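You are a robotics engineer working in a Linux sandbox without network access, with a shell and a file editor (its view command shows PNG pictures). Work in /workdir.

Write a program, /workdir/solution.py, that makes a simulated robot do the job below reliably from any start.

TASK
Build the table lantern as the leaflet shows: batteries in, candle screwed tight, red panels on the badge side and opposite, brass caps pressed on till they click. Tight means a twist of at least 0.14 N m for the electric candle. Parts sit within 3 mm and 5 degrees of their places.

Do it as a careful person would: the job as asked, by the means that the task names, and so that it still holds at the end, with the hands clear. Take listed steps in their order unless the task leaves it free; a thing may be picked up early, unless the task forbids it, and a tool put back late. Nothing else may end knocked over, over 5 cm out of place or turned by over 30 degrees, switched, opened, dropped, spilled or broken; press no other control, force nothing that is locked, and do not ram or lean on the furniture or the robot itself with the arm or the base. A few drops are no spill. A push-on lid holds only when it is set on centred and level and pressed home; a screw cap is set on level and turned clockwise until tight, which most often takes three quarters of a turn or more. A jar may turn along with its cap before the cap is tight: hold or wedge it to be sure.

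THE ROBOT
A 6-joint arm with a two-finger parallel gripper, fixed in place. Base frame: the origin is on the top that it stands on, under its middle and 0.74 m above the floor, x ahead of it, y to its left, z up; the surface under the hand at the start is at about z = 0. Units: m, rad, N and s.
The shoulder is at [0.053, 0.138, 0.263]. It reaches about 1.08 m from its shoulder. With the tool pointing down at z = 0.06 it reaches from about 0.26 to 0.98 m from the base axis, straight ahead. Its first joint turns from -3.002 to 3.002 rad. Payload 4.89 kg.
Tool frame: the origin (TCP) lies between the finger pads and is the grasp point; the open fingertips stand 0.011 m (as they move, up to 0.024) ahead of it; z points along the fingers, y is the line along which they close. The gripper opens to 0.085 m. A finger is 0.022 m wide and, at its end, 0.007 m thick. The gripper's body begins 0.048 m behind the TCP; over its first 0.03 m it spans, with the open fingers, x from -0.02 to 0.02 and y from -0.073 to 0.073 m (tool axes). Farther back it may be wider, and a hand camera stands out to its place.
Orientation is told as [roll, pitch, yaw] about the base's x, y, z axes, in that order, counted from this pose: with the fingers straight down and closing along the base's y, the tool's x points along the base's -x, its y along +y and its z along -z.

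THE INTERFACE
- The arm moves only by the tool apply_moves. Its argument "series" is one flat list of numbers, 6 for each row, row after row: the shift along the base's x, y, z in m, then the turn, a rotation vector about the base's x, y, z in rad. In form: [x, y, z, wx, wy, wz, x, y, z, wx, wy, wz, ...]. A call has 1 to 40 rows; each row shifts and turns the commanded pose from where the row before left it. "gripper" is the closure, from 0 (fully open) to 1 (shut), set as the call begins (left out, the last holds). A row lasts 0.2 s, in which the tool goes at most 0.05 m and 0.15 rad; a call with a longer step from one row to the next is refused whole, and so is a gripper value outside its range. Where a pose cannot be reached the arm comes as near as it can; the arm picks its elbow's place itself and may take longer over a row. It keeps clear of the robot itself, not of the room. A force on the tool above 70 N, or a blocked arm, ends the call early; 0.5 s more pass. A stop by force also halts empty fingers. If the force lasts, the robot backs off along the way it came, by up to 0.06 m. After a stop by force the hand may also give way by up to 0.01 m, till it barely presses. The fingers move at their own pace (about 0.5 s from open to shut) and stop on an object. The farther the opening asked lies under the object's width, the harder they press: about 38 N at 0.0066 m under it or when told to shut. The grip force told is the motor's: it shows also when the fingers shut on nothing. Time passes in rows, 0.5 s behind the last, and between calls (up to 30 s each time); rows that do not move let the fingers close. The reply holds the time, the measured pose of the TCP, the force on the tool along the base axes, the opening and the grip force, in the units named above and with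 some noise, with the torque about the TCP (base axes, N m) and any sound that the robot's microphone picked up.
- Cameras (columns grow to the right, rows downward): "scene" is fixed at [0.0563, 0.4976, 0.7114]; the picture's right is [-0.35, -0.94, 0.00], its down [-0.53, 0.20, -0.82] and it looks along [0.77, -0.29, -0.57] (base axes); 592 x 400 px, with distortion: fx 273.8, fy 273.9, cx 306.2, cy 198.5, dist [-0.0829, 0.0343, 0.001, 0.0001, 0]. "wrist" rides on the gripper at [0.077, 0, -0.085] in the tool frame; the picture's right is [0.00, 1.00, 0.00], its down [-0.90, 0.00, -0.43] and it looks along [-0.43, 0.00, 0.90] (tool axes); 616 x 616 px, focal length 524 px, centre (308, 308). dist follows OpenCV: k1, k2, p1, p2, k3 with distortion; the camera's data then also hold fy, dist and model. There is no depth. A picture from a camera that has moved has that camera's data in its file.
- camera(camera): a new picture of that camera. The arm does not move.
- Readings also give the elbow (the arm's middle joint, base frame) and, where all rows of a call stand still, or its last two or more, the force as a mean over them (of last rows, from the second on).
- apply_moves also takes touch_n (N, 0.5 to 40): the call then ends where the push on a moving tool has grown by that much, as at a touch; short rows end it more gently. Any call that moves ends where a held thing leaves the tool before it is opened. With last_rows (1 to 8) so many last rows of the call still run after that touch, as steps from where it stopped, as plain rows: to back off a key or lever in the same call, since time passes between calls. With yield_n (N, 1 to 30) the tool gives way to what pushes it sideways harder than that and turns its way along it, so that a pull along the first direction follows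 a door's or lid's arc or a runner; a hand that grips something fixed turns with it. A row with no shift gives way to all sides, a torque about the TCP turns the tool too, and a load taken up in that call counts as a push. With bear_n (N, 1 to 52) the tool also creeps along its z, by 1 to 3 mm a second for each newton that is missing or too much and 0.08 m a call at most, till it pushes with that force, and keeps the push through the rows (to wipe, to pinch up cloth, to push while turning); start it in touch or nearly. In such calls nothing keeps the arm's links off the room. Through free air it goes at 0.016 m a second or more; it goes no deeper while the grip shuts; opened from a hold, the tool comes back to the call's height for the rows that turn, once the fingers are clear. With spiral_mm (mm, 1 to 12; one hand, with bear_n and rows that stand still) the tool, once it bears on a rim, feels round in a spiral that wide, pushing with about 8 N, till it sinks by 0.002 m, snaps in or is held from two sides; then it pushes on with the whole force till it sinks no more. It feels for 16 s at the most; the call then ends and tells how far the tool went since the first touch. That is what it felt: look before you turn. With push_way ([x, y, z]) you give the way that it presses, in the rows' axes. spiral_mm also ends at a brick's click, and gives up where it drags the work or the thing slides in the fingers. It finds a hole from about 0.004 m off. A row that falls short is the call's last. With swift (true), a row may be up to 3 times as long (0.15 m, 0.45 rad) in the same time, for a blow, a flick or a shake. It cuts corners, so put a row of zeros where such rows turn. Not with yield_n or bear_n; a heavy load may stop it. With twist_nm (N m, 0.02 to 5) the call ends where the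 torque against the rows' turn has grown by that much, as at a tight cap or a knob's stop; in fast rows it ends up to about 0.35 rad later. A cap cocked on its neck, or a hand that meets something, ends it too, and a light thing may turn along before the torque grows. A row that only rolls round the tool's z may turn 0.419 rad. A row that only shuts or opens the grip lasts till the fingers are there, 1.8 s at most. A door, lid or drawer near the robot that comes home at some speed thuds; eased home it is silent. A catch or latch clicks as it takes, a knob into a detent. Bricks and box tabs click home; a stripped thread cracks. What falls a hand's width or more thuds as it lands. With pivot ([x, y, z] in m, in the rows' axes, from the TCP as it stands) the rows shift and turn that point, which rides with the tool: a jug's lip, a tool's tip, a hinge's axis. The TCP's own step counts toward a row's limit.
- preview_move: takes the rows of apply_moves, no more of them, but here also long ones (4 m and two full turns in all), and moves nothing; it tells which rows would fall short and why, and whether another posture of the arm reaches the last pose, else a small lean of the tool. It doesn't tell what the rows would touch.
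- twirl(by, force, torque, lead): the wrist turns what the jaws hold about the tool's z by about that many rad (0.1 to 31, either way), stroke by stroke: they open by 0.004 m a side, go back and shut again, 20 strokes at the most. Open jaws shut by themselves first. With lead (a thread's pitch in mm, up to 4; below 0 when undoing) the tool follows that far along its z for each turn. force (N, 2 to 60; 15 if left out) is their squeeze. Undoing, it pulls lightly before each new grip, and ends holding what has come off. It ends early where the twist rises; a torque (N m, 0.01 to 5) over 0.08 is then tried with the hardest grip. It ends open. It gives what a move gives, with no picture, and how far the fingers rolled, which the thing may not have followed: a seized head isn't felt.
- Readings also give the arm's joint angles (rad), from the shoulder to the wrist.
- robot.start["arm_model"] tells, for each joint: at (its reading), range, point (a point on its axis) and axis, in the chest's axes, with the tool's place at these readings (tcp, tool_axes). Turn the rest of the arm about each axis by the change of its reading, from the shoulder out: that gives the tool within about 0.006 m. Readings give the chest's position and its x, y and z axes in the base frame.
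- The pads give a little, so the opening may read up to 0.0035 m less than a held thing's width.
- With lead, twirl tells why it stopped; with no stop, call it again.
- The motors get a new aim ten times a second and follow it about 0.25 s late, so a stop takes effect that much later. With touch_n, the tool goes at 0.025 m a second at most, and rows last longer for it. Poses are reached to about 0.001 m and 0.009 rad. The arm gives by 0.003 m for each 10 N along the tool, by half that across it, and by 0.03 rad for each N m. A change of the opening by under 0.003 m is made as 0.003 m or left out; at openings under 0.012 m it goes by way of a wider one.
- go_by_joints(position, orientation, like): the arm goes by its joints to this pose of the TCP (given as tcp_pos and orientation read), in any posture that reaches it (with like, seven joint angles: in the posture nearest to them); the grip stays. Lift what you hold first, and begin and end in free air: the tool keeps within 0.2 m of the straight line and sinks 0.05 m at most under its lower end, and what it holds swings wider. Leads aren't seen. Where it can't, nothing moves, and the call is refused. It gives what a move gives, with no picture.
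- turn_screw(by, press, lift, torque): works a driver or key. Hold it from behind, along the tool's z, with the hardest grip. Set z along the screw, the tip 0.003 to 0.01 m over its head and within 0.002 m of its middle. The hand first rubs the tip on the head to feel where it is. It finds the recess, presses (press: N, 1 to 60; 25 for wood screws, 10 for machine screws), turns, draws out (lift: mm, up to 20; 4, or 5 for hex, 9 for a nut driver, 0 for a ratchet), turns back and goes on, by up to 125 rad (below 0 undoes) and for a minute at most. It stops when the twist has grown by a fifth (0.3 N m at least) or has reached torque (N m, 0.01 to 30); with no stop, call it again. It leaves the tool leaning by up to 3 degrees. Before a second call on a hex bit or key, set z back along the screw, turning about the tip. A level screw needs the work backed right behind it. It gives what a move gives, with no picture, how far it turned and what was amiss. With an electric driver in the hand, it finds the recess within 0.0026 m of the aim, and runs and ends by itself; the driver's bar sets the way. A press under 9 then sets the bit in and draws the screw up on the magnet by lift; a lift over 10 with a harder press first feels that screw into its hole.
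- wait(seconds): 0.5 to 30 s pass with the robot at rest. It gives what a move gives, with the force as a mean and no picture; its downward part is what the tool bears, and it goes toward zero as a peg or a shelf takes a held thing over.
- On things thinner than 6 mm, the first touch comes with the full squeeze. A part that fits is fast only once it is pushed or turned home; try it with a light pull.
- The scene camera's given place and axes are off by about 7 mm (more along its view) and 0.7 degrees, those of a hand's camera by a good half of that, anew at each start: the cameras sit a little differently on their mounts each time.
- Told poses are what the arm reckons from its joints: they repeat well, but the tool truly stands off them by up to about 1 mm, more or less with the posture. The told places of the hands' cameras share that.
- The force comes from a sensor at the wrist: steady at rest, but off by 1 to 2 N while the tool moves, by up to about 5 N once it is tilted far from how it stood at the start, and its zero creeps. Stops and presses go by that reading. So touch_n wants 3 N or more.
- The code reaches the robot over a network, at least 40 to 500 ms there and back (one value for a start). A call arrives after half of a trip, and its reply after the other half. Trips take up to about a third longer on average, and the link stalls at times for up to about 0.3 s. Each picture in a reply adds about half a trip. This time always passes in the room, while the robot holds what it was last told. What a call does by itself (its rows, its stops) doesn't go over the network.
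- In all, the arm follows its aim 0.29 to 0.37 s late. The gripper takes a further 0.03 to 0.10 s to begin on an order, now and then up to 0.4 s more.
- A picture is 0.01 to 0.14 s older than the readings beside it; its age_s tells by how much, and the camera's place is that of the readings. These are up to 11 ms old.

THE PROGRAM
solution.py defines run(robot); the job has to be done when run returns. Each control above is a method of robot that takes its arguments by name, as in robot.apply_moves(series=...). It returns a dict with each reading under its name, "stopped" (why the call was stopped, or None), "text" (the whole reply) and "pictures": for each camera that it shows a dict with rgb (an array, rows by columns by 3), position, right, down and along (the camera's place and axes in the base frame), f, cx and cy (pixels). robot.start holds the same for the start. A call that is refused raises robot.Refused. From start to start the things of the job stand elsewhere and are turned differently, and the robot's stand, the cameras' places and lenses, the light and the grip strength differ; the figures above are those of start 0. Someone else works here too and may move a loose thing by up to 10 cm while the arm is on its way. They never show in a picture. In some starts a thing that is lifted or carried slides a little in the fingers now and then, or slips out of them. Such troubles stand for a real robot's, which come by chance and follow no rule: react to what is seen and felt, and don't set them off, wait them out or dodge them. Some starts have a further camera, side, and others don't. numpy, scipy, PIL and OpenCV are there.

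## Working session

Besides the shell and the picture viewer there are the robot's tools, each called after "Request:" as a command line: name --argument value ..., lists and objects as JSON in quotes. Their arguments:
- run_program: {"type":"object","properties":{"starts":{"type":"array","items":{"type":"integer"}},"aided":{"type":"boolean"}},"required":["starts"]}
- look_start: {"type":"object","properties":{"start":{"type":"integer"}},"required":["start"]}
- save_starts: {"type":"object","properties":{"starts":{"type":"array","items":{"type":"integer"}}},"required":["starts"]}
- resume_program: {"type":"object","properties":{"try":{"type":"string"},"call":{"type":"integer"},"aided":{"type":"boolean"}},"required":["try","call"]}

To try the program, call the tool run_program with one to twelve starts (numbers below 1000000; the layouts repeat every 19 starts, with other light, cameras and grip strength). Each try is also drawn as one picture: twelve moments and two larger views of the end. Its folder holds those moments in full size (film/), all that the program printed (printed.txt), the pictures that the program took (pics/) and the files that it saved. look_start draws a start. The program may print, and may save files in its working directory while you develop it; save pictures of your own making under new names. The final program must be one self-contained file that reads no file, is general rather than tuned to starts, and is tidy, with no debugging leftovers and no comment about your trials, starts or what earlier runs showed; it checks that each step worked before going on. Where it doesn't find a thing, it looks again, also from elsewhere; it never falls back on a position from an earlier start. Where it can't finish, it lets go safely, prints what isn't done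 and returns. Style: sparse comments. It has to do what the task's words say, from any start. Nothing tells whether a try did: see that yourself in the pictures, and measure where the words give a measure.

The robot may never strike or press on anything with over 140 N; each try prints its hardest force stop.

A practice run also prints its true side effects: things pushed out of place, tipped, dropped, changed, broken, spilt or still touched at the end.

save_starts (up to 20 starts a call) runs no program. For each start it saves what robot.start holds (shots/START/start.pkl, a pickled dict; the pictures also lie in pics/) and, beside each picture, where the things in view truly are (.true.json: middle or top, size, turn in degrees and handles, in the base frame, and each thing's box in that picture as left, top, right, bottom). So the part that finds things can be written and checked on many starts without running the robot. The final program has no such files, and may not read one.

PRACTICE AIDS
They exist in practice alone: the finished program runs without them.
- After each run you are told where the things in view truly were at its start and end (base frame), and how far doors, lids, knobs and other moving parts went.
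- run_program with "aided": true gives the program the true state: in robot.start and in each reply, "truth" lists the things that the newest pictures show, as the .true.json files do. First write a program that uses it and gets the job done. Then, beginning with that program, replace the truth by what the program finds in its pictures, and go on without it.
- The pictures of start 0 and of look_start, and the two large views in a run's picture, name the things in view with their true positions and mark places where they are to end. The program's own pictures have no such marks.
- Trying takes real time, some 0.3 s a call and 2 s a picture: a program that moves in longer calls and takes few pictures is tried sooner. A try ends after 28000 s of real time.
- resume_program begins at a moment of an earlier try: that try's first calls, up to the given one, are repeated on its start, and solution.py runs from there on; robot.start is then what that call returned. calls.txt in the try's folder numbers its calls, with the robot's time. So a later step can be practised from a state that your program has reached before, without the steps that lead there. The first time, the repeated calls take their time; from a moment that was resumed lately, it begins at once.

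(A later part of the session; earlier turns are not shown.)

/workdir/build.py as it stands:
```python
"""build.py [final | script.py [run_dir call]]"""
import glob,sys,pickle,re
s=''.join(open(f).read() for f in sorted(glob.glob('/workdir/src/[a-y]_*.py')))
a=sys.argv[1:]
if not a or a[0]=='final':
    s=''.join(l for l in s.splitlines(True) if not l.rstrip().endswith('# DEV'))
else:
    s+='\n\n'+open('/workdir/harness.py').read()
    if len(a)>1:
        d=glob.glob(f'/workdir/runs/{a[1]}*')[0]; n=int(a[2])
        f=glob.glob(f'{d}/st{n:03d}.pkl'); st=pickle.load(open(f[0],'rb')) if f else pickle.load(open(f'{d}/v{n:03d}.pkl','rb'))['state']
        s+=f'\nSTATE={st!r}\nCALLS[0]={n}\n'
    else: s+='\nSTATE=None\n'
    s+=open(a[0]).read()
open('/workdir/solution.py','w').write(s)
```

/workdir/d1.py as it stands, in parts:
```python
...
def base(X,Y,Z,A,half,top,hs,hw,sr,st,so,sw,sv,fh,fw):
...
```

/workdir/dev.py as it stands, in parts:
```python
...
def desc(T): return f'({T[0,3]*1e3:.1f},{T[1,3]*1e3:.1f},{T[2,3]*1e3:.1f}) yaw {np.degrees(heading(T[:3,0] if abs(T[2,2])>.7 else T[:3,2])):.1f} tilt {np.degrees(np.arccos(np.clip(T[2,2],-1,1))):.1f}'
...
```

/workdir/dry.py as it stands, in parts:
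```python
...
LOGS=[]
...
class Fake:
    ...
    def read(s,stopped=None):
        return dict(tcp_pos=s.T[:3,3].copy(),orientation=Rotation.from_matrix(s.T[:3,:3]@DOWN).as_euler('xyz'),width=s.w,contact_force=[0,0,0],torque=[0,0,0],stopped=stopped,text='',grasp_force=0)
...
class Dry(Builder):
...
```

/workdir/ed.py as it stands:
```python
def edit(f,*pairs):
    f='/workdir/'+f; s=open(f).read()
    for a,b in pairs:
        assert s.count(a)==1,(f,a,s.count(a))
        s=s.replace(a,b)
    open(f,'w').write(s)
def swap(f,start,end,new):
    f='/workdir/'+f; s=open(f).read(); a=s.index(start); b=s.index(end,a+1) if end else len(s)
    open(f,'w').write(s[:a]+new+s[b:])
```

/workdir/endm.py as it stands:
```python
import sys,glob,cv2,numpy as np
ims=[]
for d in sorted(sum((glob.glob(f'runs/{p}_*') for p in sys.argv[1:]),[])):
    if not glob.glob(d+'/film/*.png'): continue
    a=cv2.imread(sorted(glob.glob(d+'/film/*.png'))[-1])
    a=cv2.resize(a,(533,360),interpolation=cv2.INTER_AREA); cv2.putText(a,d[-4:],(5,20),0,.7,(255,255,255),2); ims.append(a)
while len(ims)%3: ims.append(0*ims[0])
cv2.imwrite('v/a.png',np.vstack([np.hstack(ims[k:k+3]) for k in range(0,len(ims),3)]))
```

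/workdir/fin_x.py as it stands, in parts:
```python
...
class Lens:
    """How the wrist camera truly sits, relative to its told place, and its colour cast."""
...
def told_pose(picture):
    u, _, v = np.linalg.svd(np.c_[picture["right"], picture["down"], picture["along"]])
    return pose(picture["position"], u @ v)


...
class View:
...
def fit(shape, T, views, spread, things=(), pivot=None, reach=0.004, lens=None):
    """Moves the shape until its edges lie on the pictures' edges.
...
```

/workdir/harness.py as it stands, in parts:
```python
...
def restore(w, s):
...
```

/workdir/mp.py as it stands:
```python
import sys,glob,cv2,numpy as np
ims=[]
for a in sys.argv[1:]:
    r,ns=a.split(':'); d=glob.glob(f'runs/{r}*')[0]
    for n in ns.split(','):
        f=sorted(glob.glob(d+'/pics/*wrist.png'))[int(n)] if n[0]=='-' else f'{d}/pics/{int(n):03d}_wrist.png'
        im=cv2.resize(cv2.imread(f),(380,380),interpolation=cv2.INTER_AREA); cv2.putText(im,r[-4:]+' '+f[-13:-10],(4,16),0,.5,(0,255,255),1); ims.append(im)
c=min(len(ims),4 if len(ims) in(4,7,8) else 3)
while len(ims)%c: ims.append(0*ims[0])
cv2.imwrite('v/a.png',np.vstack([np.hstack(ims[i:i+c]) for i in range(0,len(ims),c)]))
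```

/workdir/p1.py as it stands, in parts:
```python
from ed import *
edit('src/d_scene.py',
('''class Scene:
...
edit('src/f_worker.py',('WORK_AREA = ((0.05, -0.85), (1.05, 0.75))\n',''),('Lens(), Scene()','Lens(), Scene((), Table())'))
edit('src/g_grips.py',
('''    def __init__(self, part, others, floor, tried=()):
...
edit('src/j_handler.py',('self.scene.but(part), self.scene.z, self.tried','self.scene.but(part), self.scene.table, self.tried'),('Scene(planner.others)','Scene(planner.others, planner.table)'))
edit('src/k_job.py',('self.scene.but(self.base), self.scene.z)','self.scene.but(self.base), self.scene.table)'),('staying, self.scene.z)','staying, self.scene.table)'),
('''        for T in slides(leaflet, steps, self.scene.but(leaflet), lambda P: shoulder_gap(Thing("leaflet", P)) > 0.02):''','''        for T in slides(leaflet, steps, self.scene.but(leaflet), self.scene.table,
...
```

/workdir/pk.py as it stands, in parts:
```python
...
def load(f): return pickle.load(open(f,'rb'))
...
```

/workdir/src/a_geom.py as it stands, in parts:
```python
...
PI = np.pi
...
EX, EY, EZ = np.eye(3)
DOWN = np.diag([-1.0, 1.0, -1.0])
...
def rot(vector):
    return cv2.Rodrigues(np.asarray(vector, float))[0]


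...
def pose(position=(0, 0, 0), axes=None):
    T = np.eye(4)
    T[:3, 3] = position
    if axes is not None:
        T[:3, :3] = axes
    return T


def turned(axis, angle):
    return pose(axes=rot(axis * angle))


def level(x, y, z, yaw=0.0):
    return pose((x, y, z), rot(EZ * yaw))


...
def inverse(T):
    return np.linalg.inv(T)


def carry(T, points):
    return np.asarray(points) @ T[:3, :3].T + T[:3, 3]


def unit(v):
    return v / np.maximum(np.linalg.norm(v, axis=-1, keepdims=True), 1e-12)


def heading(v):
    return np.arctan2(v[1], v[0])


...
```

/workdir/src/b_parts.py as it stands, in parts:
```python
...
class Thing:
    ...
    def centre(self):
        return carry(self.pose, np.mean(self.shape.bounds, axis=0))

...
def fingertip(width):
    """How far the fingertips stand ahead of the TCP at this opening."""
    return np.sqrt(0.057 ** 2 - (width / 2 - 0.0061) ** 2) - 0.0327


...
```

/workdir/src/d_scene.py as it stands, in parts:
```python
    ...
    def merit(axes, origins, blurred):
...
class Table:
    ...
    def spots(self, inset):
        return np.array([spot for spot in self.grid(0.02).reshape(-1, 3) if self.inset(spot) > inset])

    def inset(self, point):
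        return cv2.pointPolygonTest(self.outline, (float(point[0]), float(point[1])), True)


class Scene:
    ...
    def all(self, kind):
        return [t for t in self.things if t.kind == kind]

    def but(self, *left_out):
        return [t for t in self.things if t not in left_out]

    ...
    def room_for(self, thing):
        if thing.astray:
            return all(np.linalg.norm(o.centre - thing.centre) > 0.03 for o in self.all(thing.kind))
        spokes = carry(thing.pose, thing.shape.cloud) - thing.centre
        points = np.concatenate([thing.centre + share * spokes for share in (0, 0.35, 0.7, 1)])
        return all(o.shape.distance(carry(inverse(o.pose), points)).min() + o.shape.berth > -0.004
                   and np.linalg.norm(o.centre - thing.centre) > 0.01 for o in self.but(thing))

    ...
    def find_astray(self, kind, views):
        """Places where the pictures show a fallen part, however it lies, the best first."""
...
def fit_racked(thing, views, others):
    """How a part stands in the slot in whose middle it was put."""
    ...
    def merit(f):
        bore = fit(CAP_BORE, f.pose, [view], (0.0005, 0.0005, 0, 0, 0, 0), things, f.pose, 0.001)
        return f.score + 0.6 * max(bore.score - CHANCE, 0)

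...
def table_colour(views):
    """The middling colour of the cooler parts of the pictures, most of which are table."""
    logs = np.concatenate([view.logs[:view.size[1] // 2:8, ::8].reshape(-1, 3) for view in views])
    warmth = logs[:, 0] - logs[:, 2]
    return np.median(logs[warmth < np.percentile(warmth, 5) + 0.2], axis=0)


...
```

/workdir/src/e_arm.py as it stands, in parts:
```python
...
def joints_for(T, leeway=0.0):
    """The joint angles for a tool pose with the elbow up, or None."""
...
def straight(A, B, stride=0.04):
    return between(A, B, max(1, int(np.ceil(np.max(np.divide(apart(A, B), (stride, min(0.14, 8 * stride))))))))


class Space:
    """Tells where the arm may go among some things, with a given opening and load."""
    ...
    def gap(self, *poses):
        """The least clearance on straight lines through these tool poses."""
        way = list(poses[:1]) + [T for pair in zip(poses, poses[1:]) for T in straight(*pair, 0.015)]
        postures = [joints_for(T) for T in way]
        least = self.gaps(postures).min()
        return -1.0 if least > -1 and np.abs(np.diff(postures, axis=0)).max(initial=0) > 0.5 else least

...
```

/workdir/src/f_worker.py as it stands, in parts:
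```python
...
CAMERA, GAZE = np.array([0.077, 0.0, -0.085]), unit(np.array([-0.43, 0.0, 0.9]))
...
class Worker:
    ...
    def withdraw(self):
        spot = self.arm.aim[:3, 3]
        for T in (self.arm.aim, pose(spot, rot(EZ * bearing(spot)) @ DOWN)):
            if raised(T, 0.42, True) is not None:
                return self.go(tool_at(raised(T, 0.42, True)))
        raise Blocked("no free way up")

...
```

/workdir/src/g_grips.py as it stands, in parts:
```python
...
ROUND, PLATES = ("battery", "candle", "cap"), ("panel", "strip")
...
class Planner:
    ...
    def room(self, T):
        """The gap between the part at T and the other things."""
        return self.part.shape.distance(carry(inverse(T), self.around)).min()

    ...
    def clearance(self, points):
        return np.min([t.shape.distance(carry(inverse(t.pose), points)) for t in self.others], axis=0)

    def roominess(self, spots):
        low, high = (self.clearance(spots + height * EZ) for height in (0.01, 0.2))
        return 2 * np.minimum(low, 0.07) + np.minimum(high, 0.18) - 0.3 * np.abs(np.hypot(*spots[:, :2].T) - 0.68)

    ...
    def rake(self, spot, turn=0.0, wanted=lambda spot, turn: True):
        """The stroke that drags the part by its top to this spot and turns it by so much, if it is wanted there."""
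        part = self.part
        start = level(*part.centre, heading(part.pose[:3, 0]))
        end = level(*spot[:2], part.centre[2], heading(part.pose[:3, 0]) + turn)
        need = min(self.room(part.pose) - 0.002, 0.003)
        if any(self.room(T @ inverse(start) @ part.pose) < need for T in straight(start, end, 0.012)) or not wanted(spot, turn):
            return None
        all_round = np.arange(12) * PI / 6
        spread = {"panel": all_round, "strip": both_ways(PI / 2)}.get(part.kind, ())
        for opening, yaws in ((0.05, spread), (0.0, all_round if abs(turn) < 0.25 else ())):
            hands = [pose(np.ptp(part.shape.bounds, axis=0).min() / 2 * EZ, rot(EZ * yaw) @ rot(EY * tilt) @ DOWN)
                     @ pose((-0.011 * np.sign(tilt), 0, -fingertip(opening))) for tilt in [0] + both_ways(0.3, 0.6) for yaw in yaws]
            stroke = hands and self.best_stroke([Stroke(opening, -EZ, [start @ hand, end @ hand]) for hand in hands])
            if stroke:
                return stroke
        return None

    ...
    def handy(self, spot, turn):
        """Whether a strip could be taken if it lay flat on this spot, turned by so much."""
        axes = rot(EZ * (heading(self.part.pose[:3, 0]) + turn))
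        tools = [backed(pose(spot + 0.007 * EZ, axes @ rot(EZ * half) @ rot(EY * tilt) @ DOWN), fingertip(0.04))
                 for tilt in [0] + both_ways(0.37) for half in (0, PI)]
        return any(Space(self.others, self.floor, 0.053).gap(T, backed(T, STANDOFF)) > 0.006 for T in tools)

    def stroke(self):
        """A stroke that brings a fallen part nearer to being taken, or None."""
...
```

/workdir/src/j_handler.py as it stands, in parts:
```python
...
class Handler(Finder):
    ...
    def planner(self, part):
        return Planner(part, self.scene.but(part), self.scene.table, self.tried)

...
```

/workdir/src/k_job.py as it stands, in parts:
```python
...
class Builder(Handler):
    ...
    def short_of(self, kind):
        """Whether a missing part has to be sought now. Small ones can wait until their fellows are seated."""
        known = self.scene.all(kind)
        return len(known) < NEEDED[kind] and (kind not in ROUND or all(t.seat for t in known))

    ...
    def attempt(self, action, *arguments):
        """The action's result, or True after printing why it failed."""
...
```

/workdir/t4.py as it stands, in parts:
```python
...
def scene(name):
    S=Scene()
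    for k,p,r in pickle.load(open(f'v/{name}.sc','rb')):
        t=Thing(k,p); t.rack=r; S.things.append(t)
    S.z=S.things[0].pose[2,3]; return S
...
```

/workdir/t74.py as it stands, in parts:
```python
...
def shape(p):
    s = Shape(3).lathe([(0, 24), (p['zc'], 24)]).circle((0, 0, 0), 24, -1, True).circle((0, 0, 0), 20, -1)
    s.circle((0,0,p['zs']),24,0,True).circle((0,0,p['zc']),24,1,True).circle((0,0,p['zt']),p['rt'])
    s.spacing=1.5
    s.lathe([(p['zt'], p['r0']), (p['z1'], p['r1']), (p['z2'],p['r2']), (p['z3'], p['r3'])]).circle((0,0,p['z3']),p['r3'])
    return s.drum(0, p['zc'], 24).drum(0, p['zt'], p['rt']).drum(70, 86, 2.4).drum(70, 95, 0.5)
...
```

View /workdir/v/a.png

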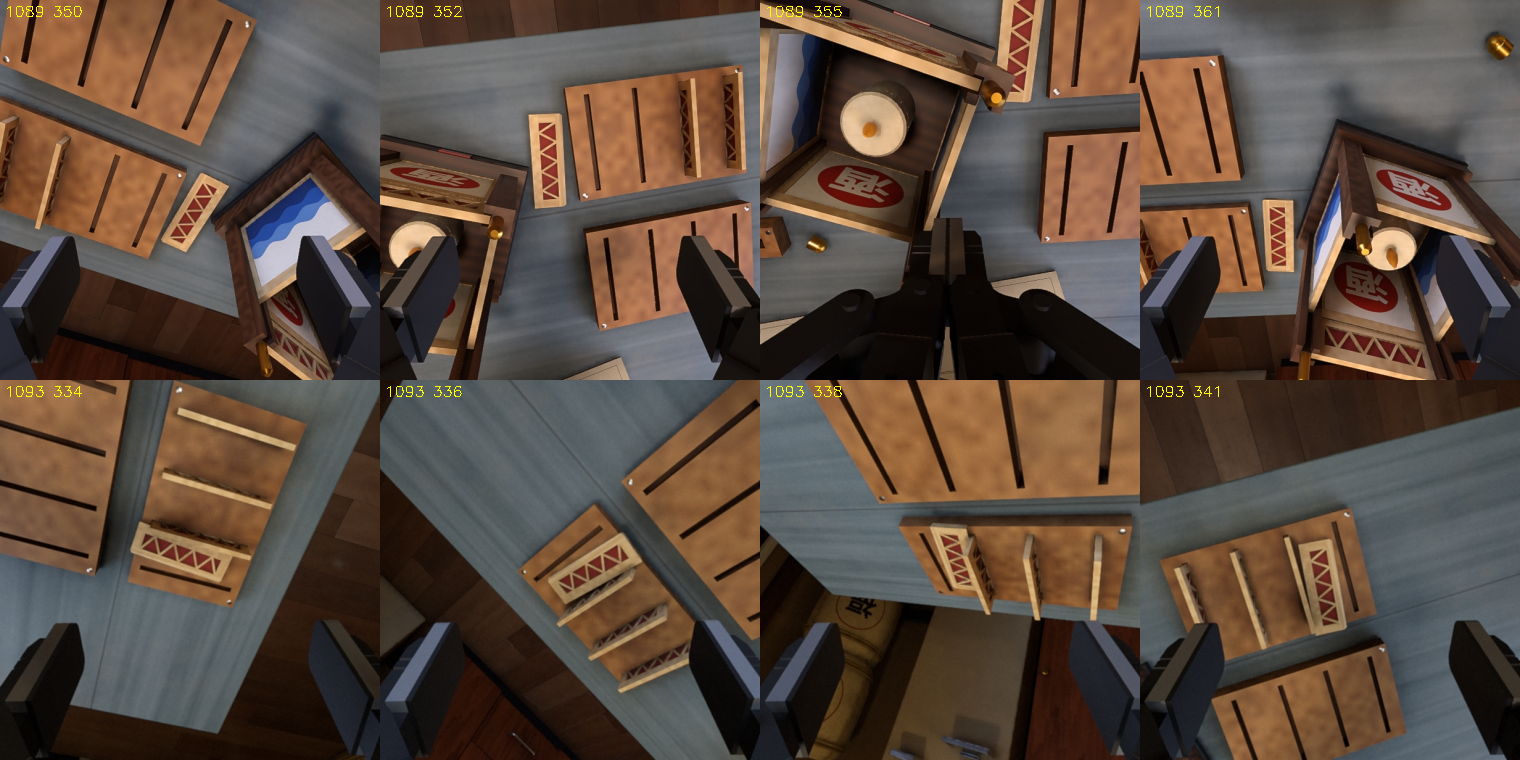

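```bash
cd /workdir && python3 - <<'E'
from ed import edit
edit('src/d_scene.py',
('''            return all(np.linalg.norm(o.centre - thing.centre) > 0.03 for o in self.all(thing.kind))
''','''            return all(np.linalg.norm(o.centre - thing.centre) > 0.015 * (1 + abs(o.pose[:3, 1] @ thing.pose[:3, 1]))
                       for o in self.all(thing.kind))
'''))
edit('src/k_job.py',
('''(kind not in ROUND or all(t.seat for t in known))''','''(kind not in (*ROUND, "strip") or all(t.seat for t in known))'''))
edit('src/g_grips.py',
('''        """The stroke that drags the part by its top to this spot and turns it by so much, if it is wanted there."""
''','''        """The stroke that drags the part by its top to this spot and turns it by so much, if it is wanted there.

        A strip that goes lengthwise may also be towed by its leading end.
        """
'''),
('''        for opening, yaws in ((0.05, spread), (0.0, all_round if abs(turn) < 0.25 else ())):
            hands = [pose(np.ptp(part.shape.bounds, axis=0).min() / 2 * EZ, rot(EZ * yaw) @ rot(EY * tilt) @ DOWN)
''','''        shut, lead = all_round if abs(turn) < 0.25 else (), unit((end - start)[:3, 3]) @ start[:3, 0]
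        towing = shut if part.kind == "strip" and abs(lead) > 0.9 else ()
        for opening, yaws, ahead in ((0.05, spread, 0), (0.0, shut, 0), (0.0, towing, 0.044 * np.sign(lead))):
            hands = [pose((ahead, 0, np.ptp(part.shape.bounds, axis=0).min() / 2), rot(EZ * yaw) @ rot(EY * tilt) @ DOWN)
'''))
E
grep -n "def unit" -A3 src/a_geom.py; sed -n 20,60p dry.py; ls fz*.py; head -3 fz*.py | cut -c1-150
cat > t112.py <<'E'
from t85 import *
import io,contextlib
Space.improved=lambda s,r,c:r
def setup(lay,n,c,yaw,which):
    keep=pickle.load(open(f'stg/{lay}.pkl','rb')); s=keep[n][1]; w=Dry(Fake(np.array(s['aim']))); restore(w,s); w.withdraw()
    part=sorted([t for t in w.scene.all('strip') if not t.seat],key=lambda t:t.pose[1,3])[which]
    part.pose=level(*c,np.radians(yaw))@turned(EX,PI/2)@pose(-np.mean(part.shape.bounds,axis=0)); part.astray=True
    return w,part
if __name__=='__main__':
    w,part=setup(6,14,(.782,-.495,.0225),174,0) if sys.argv[1]=='a' else setup(10,11,(.731,-.632,.037),175,0)
    for i in range(14):
        t=time.time(); LOGS.clear(); w.attempt(w.step); print([a[:5] if a[0]=='SHOVE' else a[:3] for a in LOGS if a[0][0]!=' '],round(time.time()-t),flush=True)
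        if w.unsettled or part.seat: break
E
timeout 60 python3 t112.py a > o1.txt 2>&1 & timeout 60 python3 t112.py b > o2.txt 2>&1; wait; cut -c1-250 o1.txt o2.txt
```

```text
58:def unit(v):
59-    return v / np.maximum(np.linalg.norm(v, axis=-1, keepdims=True), 1e-12)
60-
61-
class Dry(Builder):
    def snap(s):
        if s.held: s.held.pose=s.arm.tool@s.hold
        class V:
            def without_load(s): return s
        return V()
    def restock(s,k): raise SystemExit('restock '+k)
    def see_leaflet(s,*a): pass
    def confirm(s,*a): pass
    def see_hold(s,*a): pass
    def see_candle(s,*a): return 0.01
    def see_lantern(s,v): return s.base.pose
    def find_lantern(s): s.base_moved=False
    def close_on(s,tool,g): s.arm.robot.next=g.least; return super().close_on(tool,g)
    def lower(s,goal,*st): s.arm.line(s.over(goal,max(st[-1][0],0)))
    def push(s,t,*a): return True
    def screw(s,c):
        s.close_on,keep=(lambda *a:1/0),s.close_on
        try: super().screw(c)
        except ZeroDivisionError: pass
        finally: s.close_on=keep
    def press(s,part):
        th=s.arm.through; s.arm.through=lambda *st,**k: th((shifted(st[-1][0],.008*EZ),.04))
        try: super().press(part)
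        finally: s.arm.through=th
def first_state(run):
    for f in sorted(glob.glob(f'runs/{run}*/st*.pkl')):
        s=pickle.load(open(f,'rb'))
        if 'take_stock' not in s['chores']: return s
def dry(s,change=None):
    LOGS.clear(); w=Dry(Fake(np.array(s['aim']))); restore(w,s); t=time.time(); w.arm.robot.w=0
    if change: change(w)
    for L in w.scene.all('leaflet'):
        if shoulder_gap(L)<.011: w.nudge(L)
    import io,contextlib; o=io.StringIO()
    with contextlib.redirect_stdout(o):
        try: w.build(); w.finish()
        except SystemExit as e: print(e)
        except Exception as e: print(' '.join(traceback.format_exc().split(chr(10))[-5:])[-300:])
    q=np.array(w.arm.robot.q); c=collections.Counter(a[0] for a in LOGS)
    return f"{time.time()-t:.0f}s down {c['DOWN']} slide {[a[1] for a in LOGS if a[0]=='SLIDE']} q {q.min(0)[:2].round(1)} {dict(collections.Counter(o.getvalue().strip().split(chr(10))))}"
fzr.py
"""fzr.py kind seed0 n : drop a round part at random and plan on"""
from t85 import *
import io,contextlib
setback: no strip can be reached
[('SETBACK', Trouble('no strip can be reached'))] 34
[('TAKE', 'strip', '(729.4,-650.4,37.0) yaw 85.0 tilt 90.0'), ('DOWN', '(534.9,-140.0,48.1) yaw -0.1 tilt 90.0')] 4
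restock strip
```

```bash
cd /workdir && cat > t113.py <<'E'
from t112 import *
w,part=setup(6,14,(.782,-.495,.0225),174,0); p=w.planner(part)
for t in w.scene.things:
    if not t.seat: print(t.kind,desc(t.pose))
print('room',p.room(part.pose), 'inset',w.scene.table.inset(part.centre))
start=level(*part.centre,heading(part.pose[:3,0])); sp=Space(p.others,p.floor,0.)
for ahead in (-.044,0,.03,.044,.05):
    print(ahead,[ (tilt,round(1e3*max(sp.gap(start@pose((ahead,0,.0025),rot(EZ*yaw)@rot(EY*tilt)@DOWN)@pose((-.011*np.sign(tilt),0,-fingertip(0)))) for yaw in np.arange(12)*PI/6),1)) for tilt in (0,.3,-.3,.6,-.6,.85,-.85)])
here=np.r_[part.centre[:2],p.floor]; spots=np.r_[[here],p.table.spots(.08)]; merit=p.roominess(spots)-.2*np.linalg.norm(spots-here,axis=1)
need=min(p.room(part.pose)-.002,.003)
for k in np.argsort(-merit):
    s=spots[k]
    if np.linalg.norm(s-here)<.3:
        end=level(*s[:2],part.centre[2],heading(part.pose[:3,0]))
        if not any(p.room(T@inverse(start)@part.pose)<need for T in straight(start,end,.012)): print(s.round(3),round(merit[k]-merit[0],3),p.handy(s,0),int((merit>merit[k]).sum()))
E
timeout 60 python3 t113.py
```

```text
base (736.4,-372.6,20.2) yaw 68.1 tilt 0.0
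leaflet (433.1,-563.6,20.2) yaw 113.4 tilt 0.0
post rack (590.5,-115.1,20.2) yaw 90.0 tilt 0.0
panel rack (630.3,-631.3,20.2) yaw 89.9 tilt 0.0
strip rack (795.0,-630.1,20.2) yaw 89.9 tilt 0.0
strip (780.1,-513.4,22.5) yaw 84.0 tilt 90.0
frame (799.0,-8.2,20.2) yaw 169.7 tilt 0.0
holder (840.5,-200.1,20.2) yaw 89.9 tilt 0.0
cap (713.1,-196.8,29.2) yaw 81.2 tilt 90.0
cap (657.7,0.4,29.2) yaw -88.9 tilt 90.0
cap (681.0,124.8,29.2) yaw 30.0 tilt 90.0
cap (579.1,-248.9,29.2) yaw -128.1 tilt 90.0
room 0.002144300472314599 inset 0.11799997091293334
-0.044 [(0, np.float64(9.8)), (0.3, np.float64(-8.6)), (-0.3, np.float64(-8.6)), (0.6, np.float64(-38.2)), (-0.6, np.float64(-38.2)), (0.85, np.float64(-58.8)), (-0.85, np.float64(-58.8))]
0 [(0, np.float64(-5.7)), (0.3, np.float64(-8.6)), (-0.3, np.float64(-8.6)), (0.6, np.float64(-38.2)), (-0.6, np.float64(-38.2)), (0.85, np.float64(-58.8)), (-0.85, np.float64(-58.8))]
0.03 [(0, np.float64(-4.2)), (0.3, np.float64(-8.6)), (-0.3, np.float64(-8.6)), (0.6, np.float64(-38.2)), (-0.6, np.float64(-38.2)), (0.85, np.float64(-58.8)), (-0.85, np.float64(-58.8))]
0.044 [(0, np.float64(-3.7)), (0.3, np.float64(-8.6)), (-0.3, np.float64(-8.6)), (0.6, np.float64(-38.2)), (-0.6, np.float64(-38.2)), (0.85, np.float64(-58.8)), (-0.85, np.float64(-58.8))]
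0.05 [(0, np.float64(-4.2)), (0.3, np.float64(-8.6)), (-0.3, np.float64(-8.6)), (0.6, np.float64(-38.2)), (-0.6, np.float64(-38.2)), (0.85, np.float64(-58.8)), (-0.85, np.float64(-58.8))]
[ 0.49 -0.47  0.02] 0.244 True 0
[ 0.49 -0.49  0.02] 0.235 True 1
[ 0.51 -0.47  0.02] 0.226 True 4
[ 0.51 -0.49  0.02] 0.225 True 8
[ 0.53 -0.47  0.02] 0.201 True 39
[ 0.53 -0.49  0.02] 0.176 True 87
[ 0.55 -0.47  0.02] 0.167 True 113
[ 0.57 -0.47  0.02] 0.145 True 201
[ 0.55 -0.49  0.02] 0.137 True 240
[ 0.59 -0.47  0.02] 0.129 True 276
[ 0.57 -0.49  0.02] 0.114 False 346
[ 0.59 -0.49  0.02] 0.101 False 415
[ 0.61 -0.49  0.02] 0.09 False 469
[ 0.63 -0.49  0.02] 0.082 False 509
[ 0.65 -0.49  0.02] 0.075 False 545
[ 0.67 -0.49  0.02] 0.072 False 555
[ 0.69 -0.49  0.02] 0.064 False 592
[ 0.71 -0.49  0.02] 0.063 False 605
[ 0.73 -0.49  0.02] 0.037 False 741
[ 0.75 -0.49  0.02] 0.013 False 872
[ 0.782 -0.495  0.02 ] 0.0 False 911
```

```bash
cd /workdir && python3 - <<'E'
from ed import edit
edit('src/g_grips.py',('pose((-0.011 * np.sign(tilt), 0, -fingertip(opening)))','pose((0.011 * np.sign(tilt), 0, -fingertip(opening)))'))
E
sed -i 's/(-.011\*np.sign/(.011*np.sign/; /^here=/,$d' t113.py; cat >> t113.py <<'E'
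s=p.stroke()
if s:
    print(s.opening,desc(s.poses[0]),desc(s.poses[1]),joints_for(s.tool))
    print(np.round(1e3*(carry(s.tool,[(a*.011,b*(s.opening/2+.0035),fingertip(s.opening)) for a in(-1,1) for b in (-1,1)])-part.centre),1))
E
timeout 60 python3 t112.py a > o1.txt 2>&1 & timeout 60 python3 t113.py | tail -11 | sed 's/np.float64//g'; wait; cut -c1-300 o1.txt
```

```text
room 0.002144300472314599 inset 0.11799997091293334
-0.044 [(0, (9.8)), (0.3, (1.5)), (-0.3, (1.5)), (0.6, (9.8)), (-0.6, (9.8)), (0.85, (1.9)), (-0.85, (-6.3))]
0 [(0, (-5.7)), (0.3, (4.8)), (-0.3, (4.8)), (0.6, (7.4)), (-0.6, (7.4)), (0.85, (9.8)), (-0.85, (-6.9))]
0.03 [(0, (-4.2)), (0.3, (-0.8)), (-0.3, (2.9)), (0.6, (5.8)), (-0.6, (9.8)), (0.85, (9.8)), (-0.85, (-2.2))]
0.044 [(0, (-3.7)), (0.3, (-1.6)), (-0.3, (8.7)), (0.6, (9.8)), (-0.6, (9.8)), (0.85, (9.8)), (-0.85, (-6.9))]
0.05 [(0, (-4.2)), (0.3, (-3.7)), (-0.3, (9.8)), (0.6, (9.8)), (-0.6, (9.8)), (0.85, (9.8)), (-0.85, (-6.9))]
0.05 (782.4,-490.7,48.4) yaw -96.0 tilt 162.8 (554.1,-448.9,48.4) yaw -164.8 tilt 162.8 [-0.814   1.3425  0.3817  1.5253  1.3446 -2.3027]
[[ 30.5  17.9   9. ]
 [-26.1  23.9   9. ]
 [ 28.3  -3.    2.5]
 [-28.3   3.    2.5]]
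[('SHOVE', 'strip', True, '(780.1,-513.4,22.5) yaw 84.0 tilt 90.0', '(782.4,-490.7,48.4) yaw -96.0 tilt 162.8')] 8
restock strip
```

```bash
cd /workdir && cat > t114.py <<'E'
from t112 import *
import json
w,part=setup(10,11,(.731,-.632,.037),175,0); w.scene.things.remove(part); lens=Lens()
def V(n):
    d=json.load(open(f'runs/108_start1093/pics/{n}_wrist.json')); d['rgb']=cv2.imread(f'runs/108_start1093/pics/{n}_wrist.png')[...,::-1]
    C=told_pose(d); R=np.c_[-.43*C[:3,2]-.903*C[:3,1],C[:3,0],.903*C[:3,2]-.43*C[:3,1]]
    return View(d,lens,pose(C[:3,3]-R@CAMERA,R),.085)
vs=[V(n) for n in (334,336,338,341)]; lens.cast=table_colour([V(n) for n in (345,353,355,357)])
for r in (.008,.003):
  for k in ('panel rack','strip rack'):
    t=w.scene.all(k)[0]; fit(t.shape,t.pose,vs,(.0005,.0005,.0002,0,0,.002),w.scene.but(t),reach=r,lens=lens)
for t in w.scene.all('strip'): t.pose=fit_racked(Thing('strip',level(*t.pose[:3,3],heading(t.pose[:3,0]))),vs,w.scene.but(t)).pose
for n in (2,4):
    for f in w.scene.find_astray('strip',vs[:n])[:4]:
        t=Thing('strip',f.pose); t.astray=True; print(n,t.centre.round(4),round(f.score,2),w.scene.room_for(t),min(np.linalg.norm(o.centre-t.centre) for o in w.scene.all('strip')).round(4),flush=True)
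E
cat > t115.py <<'E'
from t112 import *
for seed in range(int(sys.argv[1]),int(sys.argv[2])):
    rng=np.random.default_rng(seed); lay=seed%19; w,part=setup(lay,14,(0,0,0),0,0); a=w.scene.all('strip rack')[0].pose[:2,3]; p=w.planner(part); P=part.pose
    while True:
        c=a+rng.random()*(w.base.pose[:2,3]-a)+rng.normal(0,.04,2); T=level(*c,w.scene.z+.0025,rng.random()*2*PI)@P
        if w.scene.table.inset(c)>.02 and p.clearance(carry(T,part.shape.cloud)).min()>.0005: break
    part.pose=T; t=time.time(); LOGS.clear(); w.attempt(w.step); print(seed,c.round(2),[(a[0],a[1],a[4][-10:]) if a[0]=='SHOVE' else a[:2] for a in LOGS if a[0][0]!=' '][:1],round(time.time()-t),flush=True)
E
timeout 60 python3 t114.py > o1.txt 2>&1 & timeout 60 python3 t115.py 0 19; wait; cat o1.txt
```

```text
0 [ 0.51 -0.05] [('TAKE', 'strip')] 6
1 [ 0.77 -0.43] [('TAKE', 'strip')] 4
2 [ 0.82 -0.4 ] [('TAKE', 'strip')] 4
3 [ 0.83 -0.39] [('TAKE', 'strip')] 6
2 [ 0.7308 -0.6308  0.0361] 0.71 True 0.0285
2 [ 0.7307 -0.6308  0.0364] 0.72 True 0.0285
2 [ 0.7308 -0.6308  0.0363] 0.71 True 0.0285
4 [ 0.7309 -0.6308  0.0359] 0.74 True 0.0285
4 [ 0.7309 -0.6308  0.0359] 0.74 True 0.0285
```

```bash
cd /workdir && python3 build.py final && cp solution.py fin_109.py && rm -rf src_bak_109 && cp -r src src_bak_109 && diff fin_108.py fin_109.py; python3 -c "import solution"; (timeout 55 python3 -X faulthandler -c "
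import faulthandler,sys; faulthandler.dump_traceback_later(50); sys.argv=['t115.py','4','5']; exec(open('t115.py').read())" > o1.txt 2>&1 &); timeout 53 python3 t115.py 5 19; head -20 o1.txt
```

```text
892c892,893
<             return all(np.linalg.norm(o.centre - thing.centre) > 0.03 for o in self.all(thing.kind))
---
>             return all(np.linalg.norm(o.centre - thing.centre) > 0.015 * (1 + abs(o.pose[:3, 1] @ thing.pose[:3, 1]))
>                        for o in self.all(thing.kind))
1853c1854,1857
<         """The stroke that drags the part by its top to this spot and turns it by so much, if it is wanted there."""
---
>         """The stroke that drags the part by its top to this spot and turns it by so much, if it is wanted there.
> 
>         A strip that goes lengthwise may also be towed by its leading end.
>         """
1862,1864c1866,1870
<         for opening, yaws in ((0.05, spread), (0.0, all_round if abs(turn) < 0.25 else ())):
<             hands = [pose(np.ptp(part.shape.bounds, axis=0).min() / 2 * EZ, rot(EZ * yaw) @ rot(EY * tilt) @ DOWN)
<                      @ pose((-0.011 * np.sign(tilt), 0, -fingertip(opening))) for tilt in [0] + both_ways(0.3, 0.6) for yaw in yaws]
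---
>         shut, lead = all_round if abs(turn) < 0.25 else (), unit((end - start)[:3, 3]) @ start[:3, 0]
>         towing = shut if part.kind == "strip" and abs(lead) > 0.9 else ()
>         for opening, yaws, ahead in ((0.05, spread, 0), (0.0, shut, 0), (0.0, towing, 0.044 * np.sign(lead))):
>             hands = [pose((ahead, 0, np.ptp(part.shape.bounds, axis=0).min() / 2), rot(EZ * yaw) @ rot(EY * tilt) @ DOWN)
>                      @ pose((0.011 * np.sign(tilt), 0, -fingertip(opening))) for tilt in [0] + both_ways(0.3, 0.6) for yaw in yaws]
2773c2779
<         return len(known) < NEEDED[kind] and (kind not in ROUND or all(t.seat for t in known))
---
>         return len(known) < NEEDED[kind] and (kind not in (*ROUND, "strip") or all(t.seat for t in known))
5 [ 0.67 -0.41] [('TAKE', 'strip')] 5
6 [ 0.81 -0.5 ] [('SHOVE', 'strip', 'tilt 162.8')] 21
7 [ 0.77 -0.43] [('TAKE', 'strip')] 4
8 [ 0.67 -0.44] [('TAKE', 'strip')] 5
9 [ 0.75 -0.26] [('TAKE', 'strip')] 6
10 [ 0.76 -0.38] [('TAKE', 'strip')] 6
Timeout (0:00:50)!
Thread 0x00007fa371f03780 (most recent call first):
  File "/workdir/src/a_geom.py", line 195 in distance
  File "/workdir/src/g_grips.py", line 187 in room
  File "/workdir/src/g_grips.py", line 367 in <genexpr>
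  File "/workdir/src/g_grips.py", line 367 in rake
  File "/workdir/src/g_grips.py", line 419 in <genexpr>
  File "/workdir/src/g_grips.py", line 420 in stroke
  File "/workdir/src/k_job.py", line 87 in fetch
  File "/workdir/src/k_job.py", line 152 in step
  File "/workdir/src/k_job.py", line 158 in attempt
  File "<string>", line 7 in <module>
  File "<string>", line 2 in <module>
```

Request:
run_program --starts '[1108,1112,1096,1097,1099,1100]'

```text
start 1108: the program ran to its end; ended at 1104 s after 440 calls; force stops 0; side effects: none; picture: runs/109_start1108/film.png
truly, at the start (base frame, m): lantern base middle [0.736, -0.372, 0.048], turned 68.0 degrees; lantern battery middle [0.892, -0.364, 0.045], turned 2.0 degrees; lantern battery middle [0.886, -0.276, 0.045], turned -49.0 degrees; grooved post middle [0.59, -0.198, 0.122], turned 90.0 degrees; grooved post middle [0.59, -0.142, 0.122], turned 180.0 degrees; grooved post middle [0.59, -0.088, 0.122], turned 90.0 degrees; grooved post middle [0.59, -0.033, 0.122], turned 0.0 degrees; red paper panel middle [0.63, -0.715, 0.08], turned 180.0 degrees; lattice strip middle [0.795, -0.713, 0.043], turned 180.0 degrees; blue paper panel middle [0.63, -0.66, 0.08], turned -180.0 degrees; lattice strip middle [0.795, -0.658, 0.043], turned 180.0 degrees; red paper panel middle [0.63, -0.605, 0.08], turned 180.0 degrees; lattice strip middle [0.795, -0.603, 0.043], turned 180.0 degrees; blue paper panel middle [0.63, -0.545, 0.08], turned -180.0 degrees; lattice strip middle [0.795, -0.548, 0.043], turned 180.0 degrees; lantern top frame middle [0.798, -0.008, 0.045], turned 170.0 degrees
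truly, at the end (base frame, m): lantern base middle [0.736, -0.372, 0.048], turned 68.0 degrees; grooved post middle [0.768, -0.447, 0.131], turned 68.0 degrees; grooved post middle [0.811, -0.34, 0.131], turned 158.0 degrees; grooved post middle [0.66, -0.404, 0.131], turned -22.0 degrees; grooved post middle [0.703, -0.297, 0.131], turned -111.0 degrees; lattice strip middle [0.795, -0.713, 0.043], turned 180.0 degrees; blue paper panel middle [0.714, -0.426, 0.111], turned -22.0 degrees; lattice strip middle [0.795, -0.658, 0.043], turned 180.0 degrees; red paper panel middle [0.622, -0.573, 0.085], turned 180.0 degrees; lattice strip middle [0.795, -0.603, 0.043], turned 180.0 degrees; blue paper panel middle [0.63, -0.542, 0.08], turned -180.0 degrees; lattice strip middle [0.795, -0.548, 0.043], turned 180.0 degrees; lantern top frame middle [0.798, -0.008, 0.045], turned 170.0 degrees; electric candle middle [0.736, -0.372, 0.103], turned 130.0 degrees; corner cap middle [0.69, 0.131, 0.029], turned 120.0 degrees; corner cap middle [0.572, -0.257, 0.029], turned -128.0 degrees
setback: the candle has shifted
setback: stopped in row 5: the held thing left the tool; the commanded pose is now the measured one
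setback: the panel slipped out of the fingers
setback: the fingers missed the panel
setback: the fingers missed the panel
setback: the fingers missed the panel
setback: the fingers missed the panel
setback: the fingers missed the panel
setback: the fingers missed the panel
setback: the fingers missed the panel
setback: the fingers missed the panel
setback: the fingers missed the panel
setback: the fingers missed the panel
setback: the fingers missed the panel
setback: the fingers missed the panel
not done: 2 x panel not fitted, 4 x strip not fitted, 1 x frame not fitted, 4 x cap not fitted

start 1112: the program ran to its end; ended at 1241 s after 499 calls; force stops 0; side effects: none; picture: runs/109_start1112/film.png
truly, at the start (base frame, m): lantern base middle [0.615, -0.355, 0.048], turned 99.0 degrees; lantern battery middle [0.544, -0.231, 0.045], turned -88.0 degrees; lantern battery middle [0.789, -0.389, 0.045], turned 154.0 degrees; grooved post middle [0.54, -0.148, 0.122], turned 90.0 degrees; grooved post middle [0.54, -0.092, 0.122], turned 180.0 degrees; grooved post middle [0.54, -0.038, 0.122], turned 90.0 degrees; grooved post middle [0.54, 0.017, 0.122], turned 0.0 degrees; red paper panel middle [0.58, -0.665, 0.08], turned 180.0 degrees; lattice strip middle [0.745, -0.663, 0.043], turned 180.0 degrees; blue paper panel middle [0.58, -0.61, 0.08], turned -180.0 degrees; lattice strip middle [0.745, -0.608, 0.043], turned 180.0 degrees; red paper panel middle [0.58, -0.555, 0.08], turned 180.0 degrees; lattice strip middle [0.745, -0.553, 0.043], turned 180.0 degrees; blue paper panel middle [0.58, -0.495, 0.08], turned -180.0 degrees; lattice strip middle [0.745, -0.498, 0.043], turned 180.0 degrees; lantern top frame middle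 [0.691, 0.142, 0.045], turned -116.0 degrees
truly, at the end (base frame, m): lantern base middle [0.614, -0.355, 0.048], turned 99.0 degrees; lantern battery middle [0.613, -0.347, 0.081], turned 12.0 degrees; lantern battery middle [0.616, -0.363, 0.08], turned -106.0 degrees; grooved post middle [0.681, -0.403, 0.131], turned 100.0 degrees; grooved post middle [0.662, -0.288, 0.131], turned -170.0 degrees; grooved post middle [0.567, -0.422, 0.131], turned 9.0 degrees; grooved post middle [0.548, -0.307, 0.131], turned -81.0 degrees; red paper panel middle [0.672, -0.346, 0.111], turned 99.0 degrees; lattice strip middle [0.671, -0.346, 0.186], turned 99.0 degrees; blue paper panel middle [0.624, -0.412, 0.111], turned 10.0 degrees; lattice strip middle [0.624, -0.413, 0.186], turned 9.0 degrees; red paper panel middle [0.557, -0.365, 0.111], turned -81.0 degrees; lattice strip middle [0.605, -0.298, 0.186], turned -171.0 degrees; blue paper panel middle [0.605, -0.298, 0.111], turned -171.0 degrees; lattice strip middle [0.557, -0.364, 0.186], turned -81.0 degrees; lantern top frame middle [0.614, -0.355, 0.23], turned 100.0 degrees
setback: the cap is not where it was
the lantern is built

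start 1096: the program ran to its end; ended at 1177 s after 441 calls; force stops 0; side effects: none; picture: runs/109_start1096/film.png
truly, at the start (base frame, m): lantern base middle [0.606, -0.343, 0.048], turned -36.0 degrees; lantern battery middle [0.75, -0.351, 0.045], turned -146.0 degrees; lantern battery middle [0.746, -0.162, 0.045], turned 178.0 degrees; grooved post middle [0.54, -0.148, 0.122], turned 90.0 degrees; grooved post middle [0.54, -0.092, 0.122], turned 180.0 degrees; grooved post middle [0.54, -0.038, 0.122], turned 90.0 degrees; grooved post middle [0.54, 0.017, 0.122], turned 0.0 degrees; red paper panel middle [0.58, -0.665, 0.08], turned 180.0 degrees; lattice strip middle [0.745, -0.662, 0.043], turned 180.0 degrees; blue paper panel middle [0.58, -0.61, 0.08], turned -180.0 degrees; lattice strip middle [0.745, -0.607, 0.043], turned 180.0 degrees; red paper panel middle [0.58, -0.555, 0.08], turned 180.0 degrees; lattice strip middle [0.745, -0.552, 0.043], turned 180.0 degrees; blue paper panel middle [0.58, -0.495, 0.08], turned -180.0 degrees; lattice strip middle [0.745, -0.497, 0.043], turned 180.0 degrees; lantern top frame middle [0.694, 0.042, 0.045], turned 92.0 degrees
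truly, at the end (base frame, m): lantern base middle [0.606, -0.343, 0.048], turned -36.0 degrees; grooved post middle [0.618, -0.424, 0.131], turned 54.0 degrees; grooved post middle [0.687, -0.33, 0.131], turned 144.0 degrees; grooved post middle [0.593, -0.262, 0.131], turned -126.0 degrees; grooved post middle [0.524, -0.355, 0.131], turned -36.0 degrees; red paper panel middle [0.64, -0.296, 0.111], turned -36.0 degrees; lattice strip middle [0.652, -0.377, 0.186], turned 54.0 degrees; blue paper panel middle [0.652, -0.377, 0.111], turned 54.0 degrees; lattice strip middle [0.64, -0.296, 0.186], turned -36.0 degrees; red paper panel middle [0.571, -0.39, 0.111], turned -36.0 degrees; lattice strip middle [0.571, -0.39, 0.186], turned -36.0 degrees; blue paper panel middle [0.558, -0.309, 0.111], turned -126.0 degrees; lattice strip middle [0.558, -0.308, 0.186], turned -126.0 degrees; lantern top frame middle [0.605, -0.343, 0.23], turned -36.0 degrees; electric candle middle [0.606, -0.343, 0.103], turned -26.0 degrees; corner cap middle [0.593, -0.262, 0.228], turned 10.0 degrees
setback: stopped in row 6: the held thing left the tool; the commanded pose is now the measured one
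setback: the frame slipped out of the fingers
the lantern is built

start 1097: the program ran to its end; ended at 1201 s after 490 calls; force stops 0; side effects: none; picture: runs/109_start1097/film.png
truly, at the start (base frame, m): lantern base middle [0.741, -0.263, 0.048], turned -72.0 degrees; lantern battery middle [0.675, 0.121, 0.045], turned 56.0 degrees; lantern battery middle [0.699, -0.139, 0.045], turned 109.0 degrees; grooved post middle [0.59, -0.148, 0.122], turned 90.0 degrees; grooved post middle [0.59, -0.092, 0.122], turned 180.0 degrees; grooved post middle [0.59, -0.038, 0.122], turned 90.0 degrees; grooved post middle [0.59, 0.017, 0.122], turned 0.0 degrees; red paper panel middle [0.63, -0.665, 0.08], turned 180.0 degrees; lattice strip middle [0.795, -0.662, 0.043], turned 180.0 degrees; blue paper panel middle [0.63, -0.61, 0.08], turned -180.0 degrees; lattice strip middle [0.795, -0.607, 0.043], turned 180.0 degrees; red paper panel middle [0.63, -0.555, 0.08], turned 180.0 degrees; lattice strip middle [0.795, -0.552, 0.043], turned 180.0 degrees; blue paper panel middle [0.63, -0.495, 0.08], turned -180.0 degrees; lattice strip middle [0.795, -0.497, 0.043], turned 180.0 degrees; lantern top frame middle [0.81, 0.013, 0.045], turned 92.0 degrees
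truly, at the end (base frame, m): lantern base middle [0.74, -0.262, 0.048], turned -72.0 degrees; grooved post middle [0.813, -0.301, 0.131], turned 108.0 degrees; grooved post middle [0.778, -0.189, 0.131], turned -162.0 degrees; grooved post middle [0.702, -0.335, 0.131], turned 18.0 degrees; grooved post middle [0.667, -0.225, 0.131], turned -72.0 degrees; red paper panel middle [0.796, -0.246, 0.111], turned 108.0 degrees; lattice strip middle [0.684, -0.28, 0.186], turned -72.0 degrees; blue paper panel middle [0.757, -0.318, 0.111], turned 18.0 degrees; red paper panel middle [0.684, -0.28, 0.111], turned -72.0 degrees; blue paper panel middle [0.722, -0.207, 0.111], turned -162.0 degrees; lantern top frame middle [0.74, -0.263, 0.23], turned -72.0 degrees; electric candle middle [0.74, -0.262, 0.103], turned -85.0 degrees; corner cap middle [0.813, -0.301, 0.228], turned -117.0 degrees; corner cap middle [0.778, -0.189, 0.228], turned 121.0 degrees; corner cap middle [0.667, -0.225, 0.228], turned 103.0 degrees; corner cap middle [0.702, -0.335, 0.228], turned -118.0 degrees
setback: the cap is not where it was
the lantern is built

start 1099: the program ran to its end; ended at 1251 s after 498 calls; force stops 0; side effects: none; picture: runs/109_start1099/film.png
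truly, at the start (base frame, m): lantern base middle [0.716, -0.311, 0.048], turned 26.0 degrees; lantern battery middle [0.795, -0.061, 0.045], turned -115.0 degrees; grooved post middle [0.59, -0.148, 0.122], turned 90.0 degrees; grooved post middle [0.59, -0.092, 0.122], turned 180.0 degrees; grooved post middle [0.59, -0.038, 0.122], turned 90.0 degrees; grooved post middle [0.59, 0.017, 0.122], turned 0.0 degrees; red paper panel middle [0.63, -0.665, 0.08], turned 180.0 degrees; lattice strip middle [0.795, -0.662, 0.043], turned 180.0 degrees; blue paper panel middle [0.63, -0.61, 0.08], turned -180.0 degrees; lattice strip middle [0.795, -0.607, 0.043], turned 180.0 degrees; red paper panel middle [0.63, -0.555, 0.08], turned 180.0 degrees; lattice strip middle [0.795, -0.552, 0.043], turned 180.0 degrees; blue paper panel middle [0.63, -0.495, 0.08], turned -180.0 degrees; lattice strip middle [0.795, -0.497, 0.043], turned 180.0 degrees; lantern top frame middle [0.797, 0.093, 0.045], turned -118.0 degrees; electric candle middle [0.53, 0.115, 0.044], turned -167.0 degrees
truly, at the end (base frame, m): lantern base middle [0.716, -0.31, 0.048], turned 26.0 degrees; grooved post middle [0.793, -0.338, 0.131], turned 116.0 degrees; grooved post middle [0.743, -0.233, 0.131], turned -155.0 degrees; grooved post middle [0.688, -0.388, 0.131], turned 26.0 degrees; grooved post middle [0.638, -0.283, 0.131], turned -64.0 degrees; red paper panel middle [0.741, -0.363, 0.111], turned 26.0 degrees; lattice strip middle [0.691, -0.258, 0.186], turned -154.0 degrees; blue paper panel middle [0.768, -0.286, 0.111], turned 116.0 degrees; lattice strip middle [0.741, -0.363, 0.186], turned 26.0 degrees; red paper panel middle [0.691, -0.258, 0.111], turned -154.0 degrees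; lattice strip middle [0.768, -0.286, 0.186], turned 116.0 degrees; blue paper panel middle [0.664, -0.336, 0.111], turned -64.0 degrees; lattice strip middle [0.664, -0.336, 0.186], turned -64.0 degrees; lantern top frame middle [0.715, -0.311, 0.23], turned -154.0 degrees; electric candle middle [0.716, -0.31, 0.103], turned 141.0 degrees; corner cap middle [0.638, -0.283, 0.228], turned -36.0 degrees
setback: stopped in row 24: the held thing left the tool; the commanded pose is now the measured one
setback: the cap slipped out of the fingers
setback: the candle is not where it was
the lantern is built

start 1100: the program ran to its end; ended at 1559 s after 594 calls; force stops 0; side effects: none; picture: runs/109_start1100/film.png
truly, at the start (base frame, m): lantern base middle [0.56, -0.365, 0.048], turned -99.0 degrees; lantern battery middle [0.682, -0.273, 0.045], turned 164.0 degrees; lantern battery middle [0.694, -0.125, 0.045], turned 8.0 degrees; grooved post middle [0.54, -0.148, 0.122], turned 90.0 degrees; grooved post middle [0.54, -0.092, 0.122], turned 180.0 degrees; grooved post middle [0.54, -0.038, 0.122], turned 90.0 degrees; grooved post middle [0.54, 0.017, 0.122], turned 0.0 degrees; red paper panel middle [0.58, -0.665, 0.08], turned 180.0 degrees; lattice strip middle [0.745, -0.663, 0.043], turned 180.0 degrees; blue paper panel middle [0.58, -0.61, 0.08], turned -180.0 degrees; lattice strip middle [0.745, -0.608, 0.043], turned 180.0 degrees; red paper panel middle [0.58, -0.555, 0.08], turned 180.0 degrees; lattice strip middle [0.745, -0.553, 0.043], turned 180.0 degrees; blue paper panel middle [0.58, -0.495, 0.08], turned -180.0 degrees; lattice strip middle [0.745, -0.498, 0.043], turned 180.0 degrees; lantern top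 frame middle [0.715, 0.137, 0.045], turned 145.0 degrees
truly, at the end (base frame, m): lantern base middle [0.56, -0.366, 0.048], turned -99.0 degrees; lantern battery middle [0.559, -0.374, 0.081], turned 65.0 degrees; lantern battery middle [0.562, -0.357, 0.08], turned -90.0 degrees; grooved post middle [0.609, -0.432, 0.131], turned 81.0 degrees; grooved post middle [0.627, -0.317, 0.131], turned 171.0 degrees; grooved post middle [0.494, -0.415, 0.131], turned -9.0 degrees; grooved post middle [0.512, -0.3, 0.131], turned -99.0 degrees; red paper panel middle [0.618, -0.375, 0.111], turned 81.0 degrees; lattice strip middle [0.503, -0.358, 0.186], turned -99.0 degrees; blue paper panel middle [0.552, -0.423, 0.111], turned -9.0 degrees; lattice strip middle [0.618, -0.375, 0.186], turned 81.0 degrees; red paper panel middle [0.503, -0.358, 0.111], turned -99.0 degrees; lattice strip middle [0.552, -0.423, 0.186], turned -9.0 degrees; blue paper panel middle [0.57, -0.308, 0.111], turned 171.0 degrees; lattice strip middle [0.57, -0.308, 0.186], turned 171.0 degrees; lantern top frame middle [0.561, -0.366, 0.23], turned -99.0 degrees
setback: stopped in row 18: the held thing left the tool; the commanded pose is now the measured one
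setback: the post slipped out of the fingers
setback: the post slipped out of the fingers
setback: the panel is not where it was
setback: the cap has shifted
setback: stopped in row 16: the held thing left the tool; the commanded pose is now the measured one
setback: the cap slipped out of the fingers
the lantern is built
```

```bash
cd /workdir && cmp solution.py fin_109.py && echo same; python3 endm.py 109 && cp v/a.png v/b.png; python3 mp.py 109_start1108:-6,-5,-4,-3,-2,-1
```

```text
same
```

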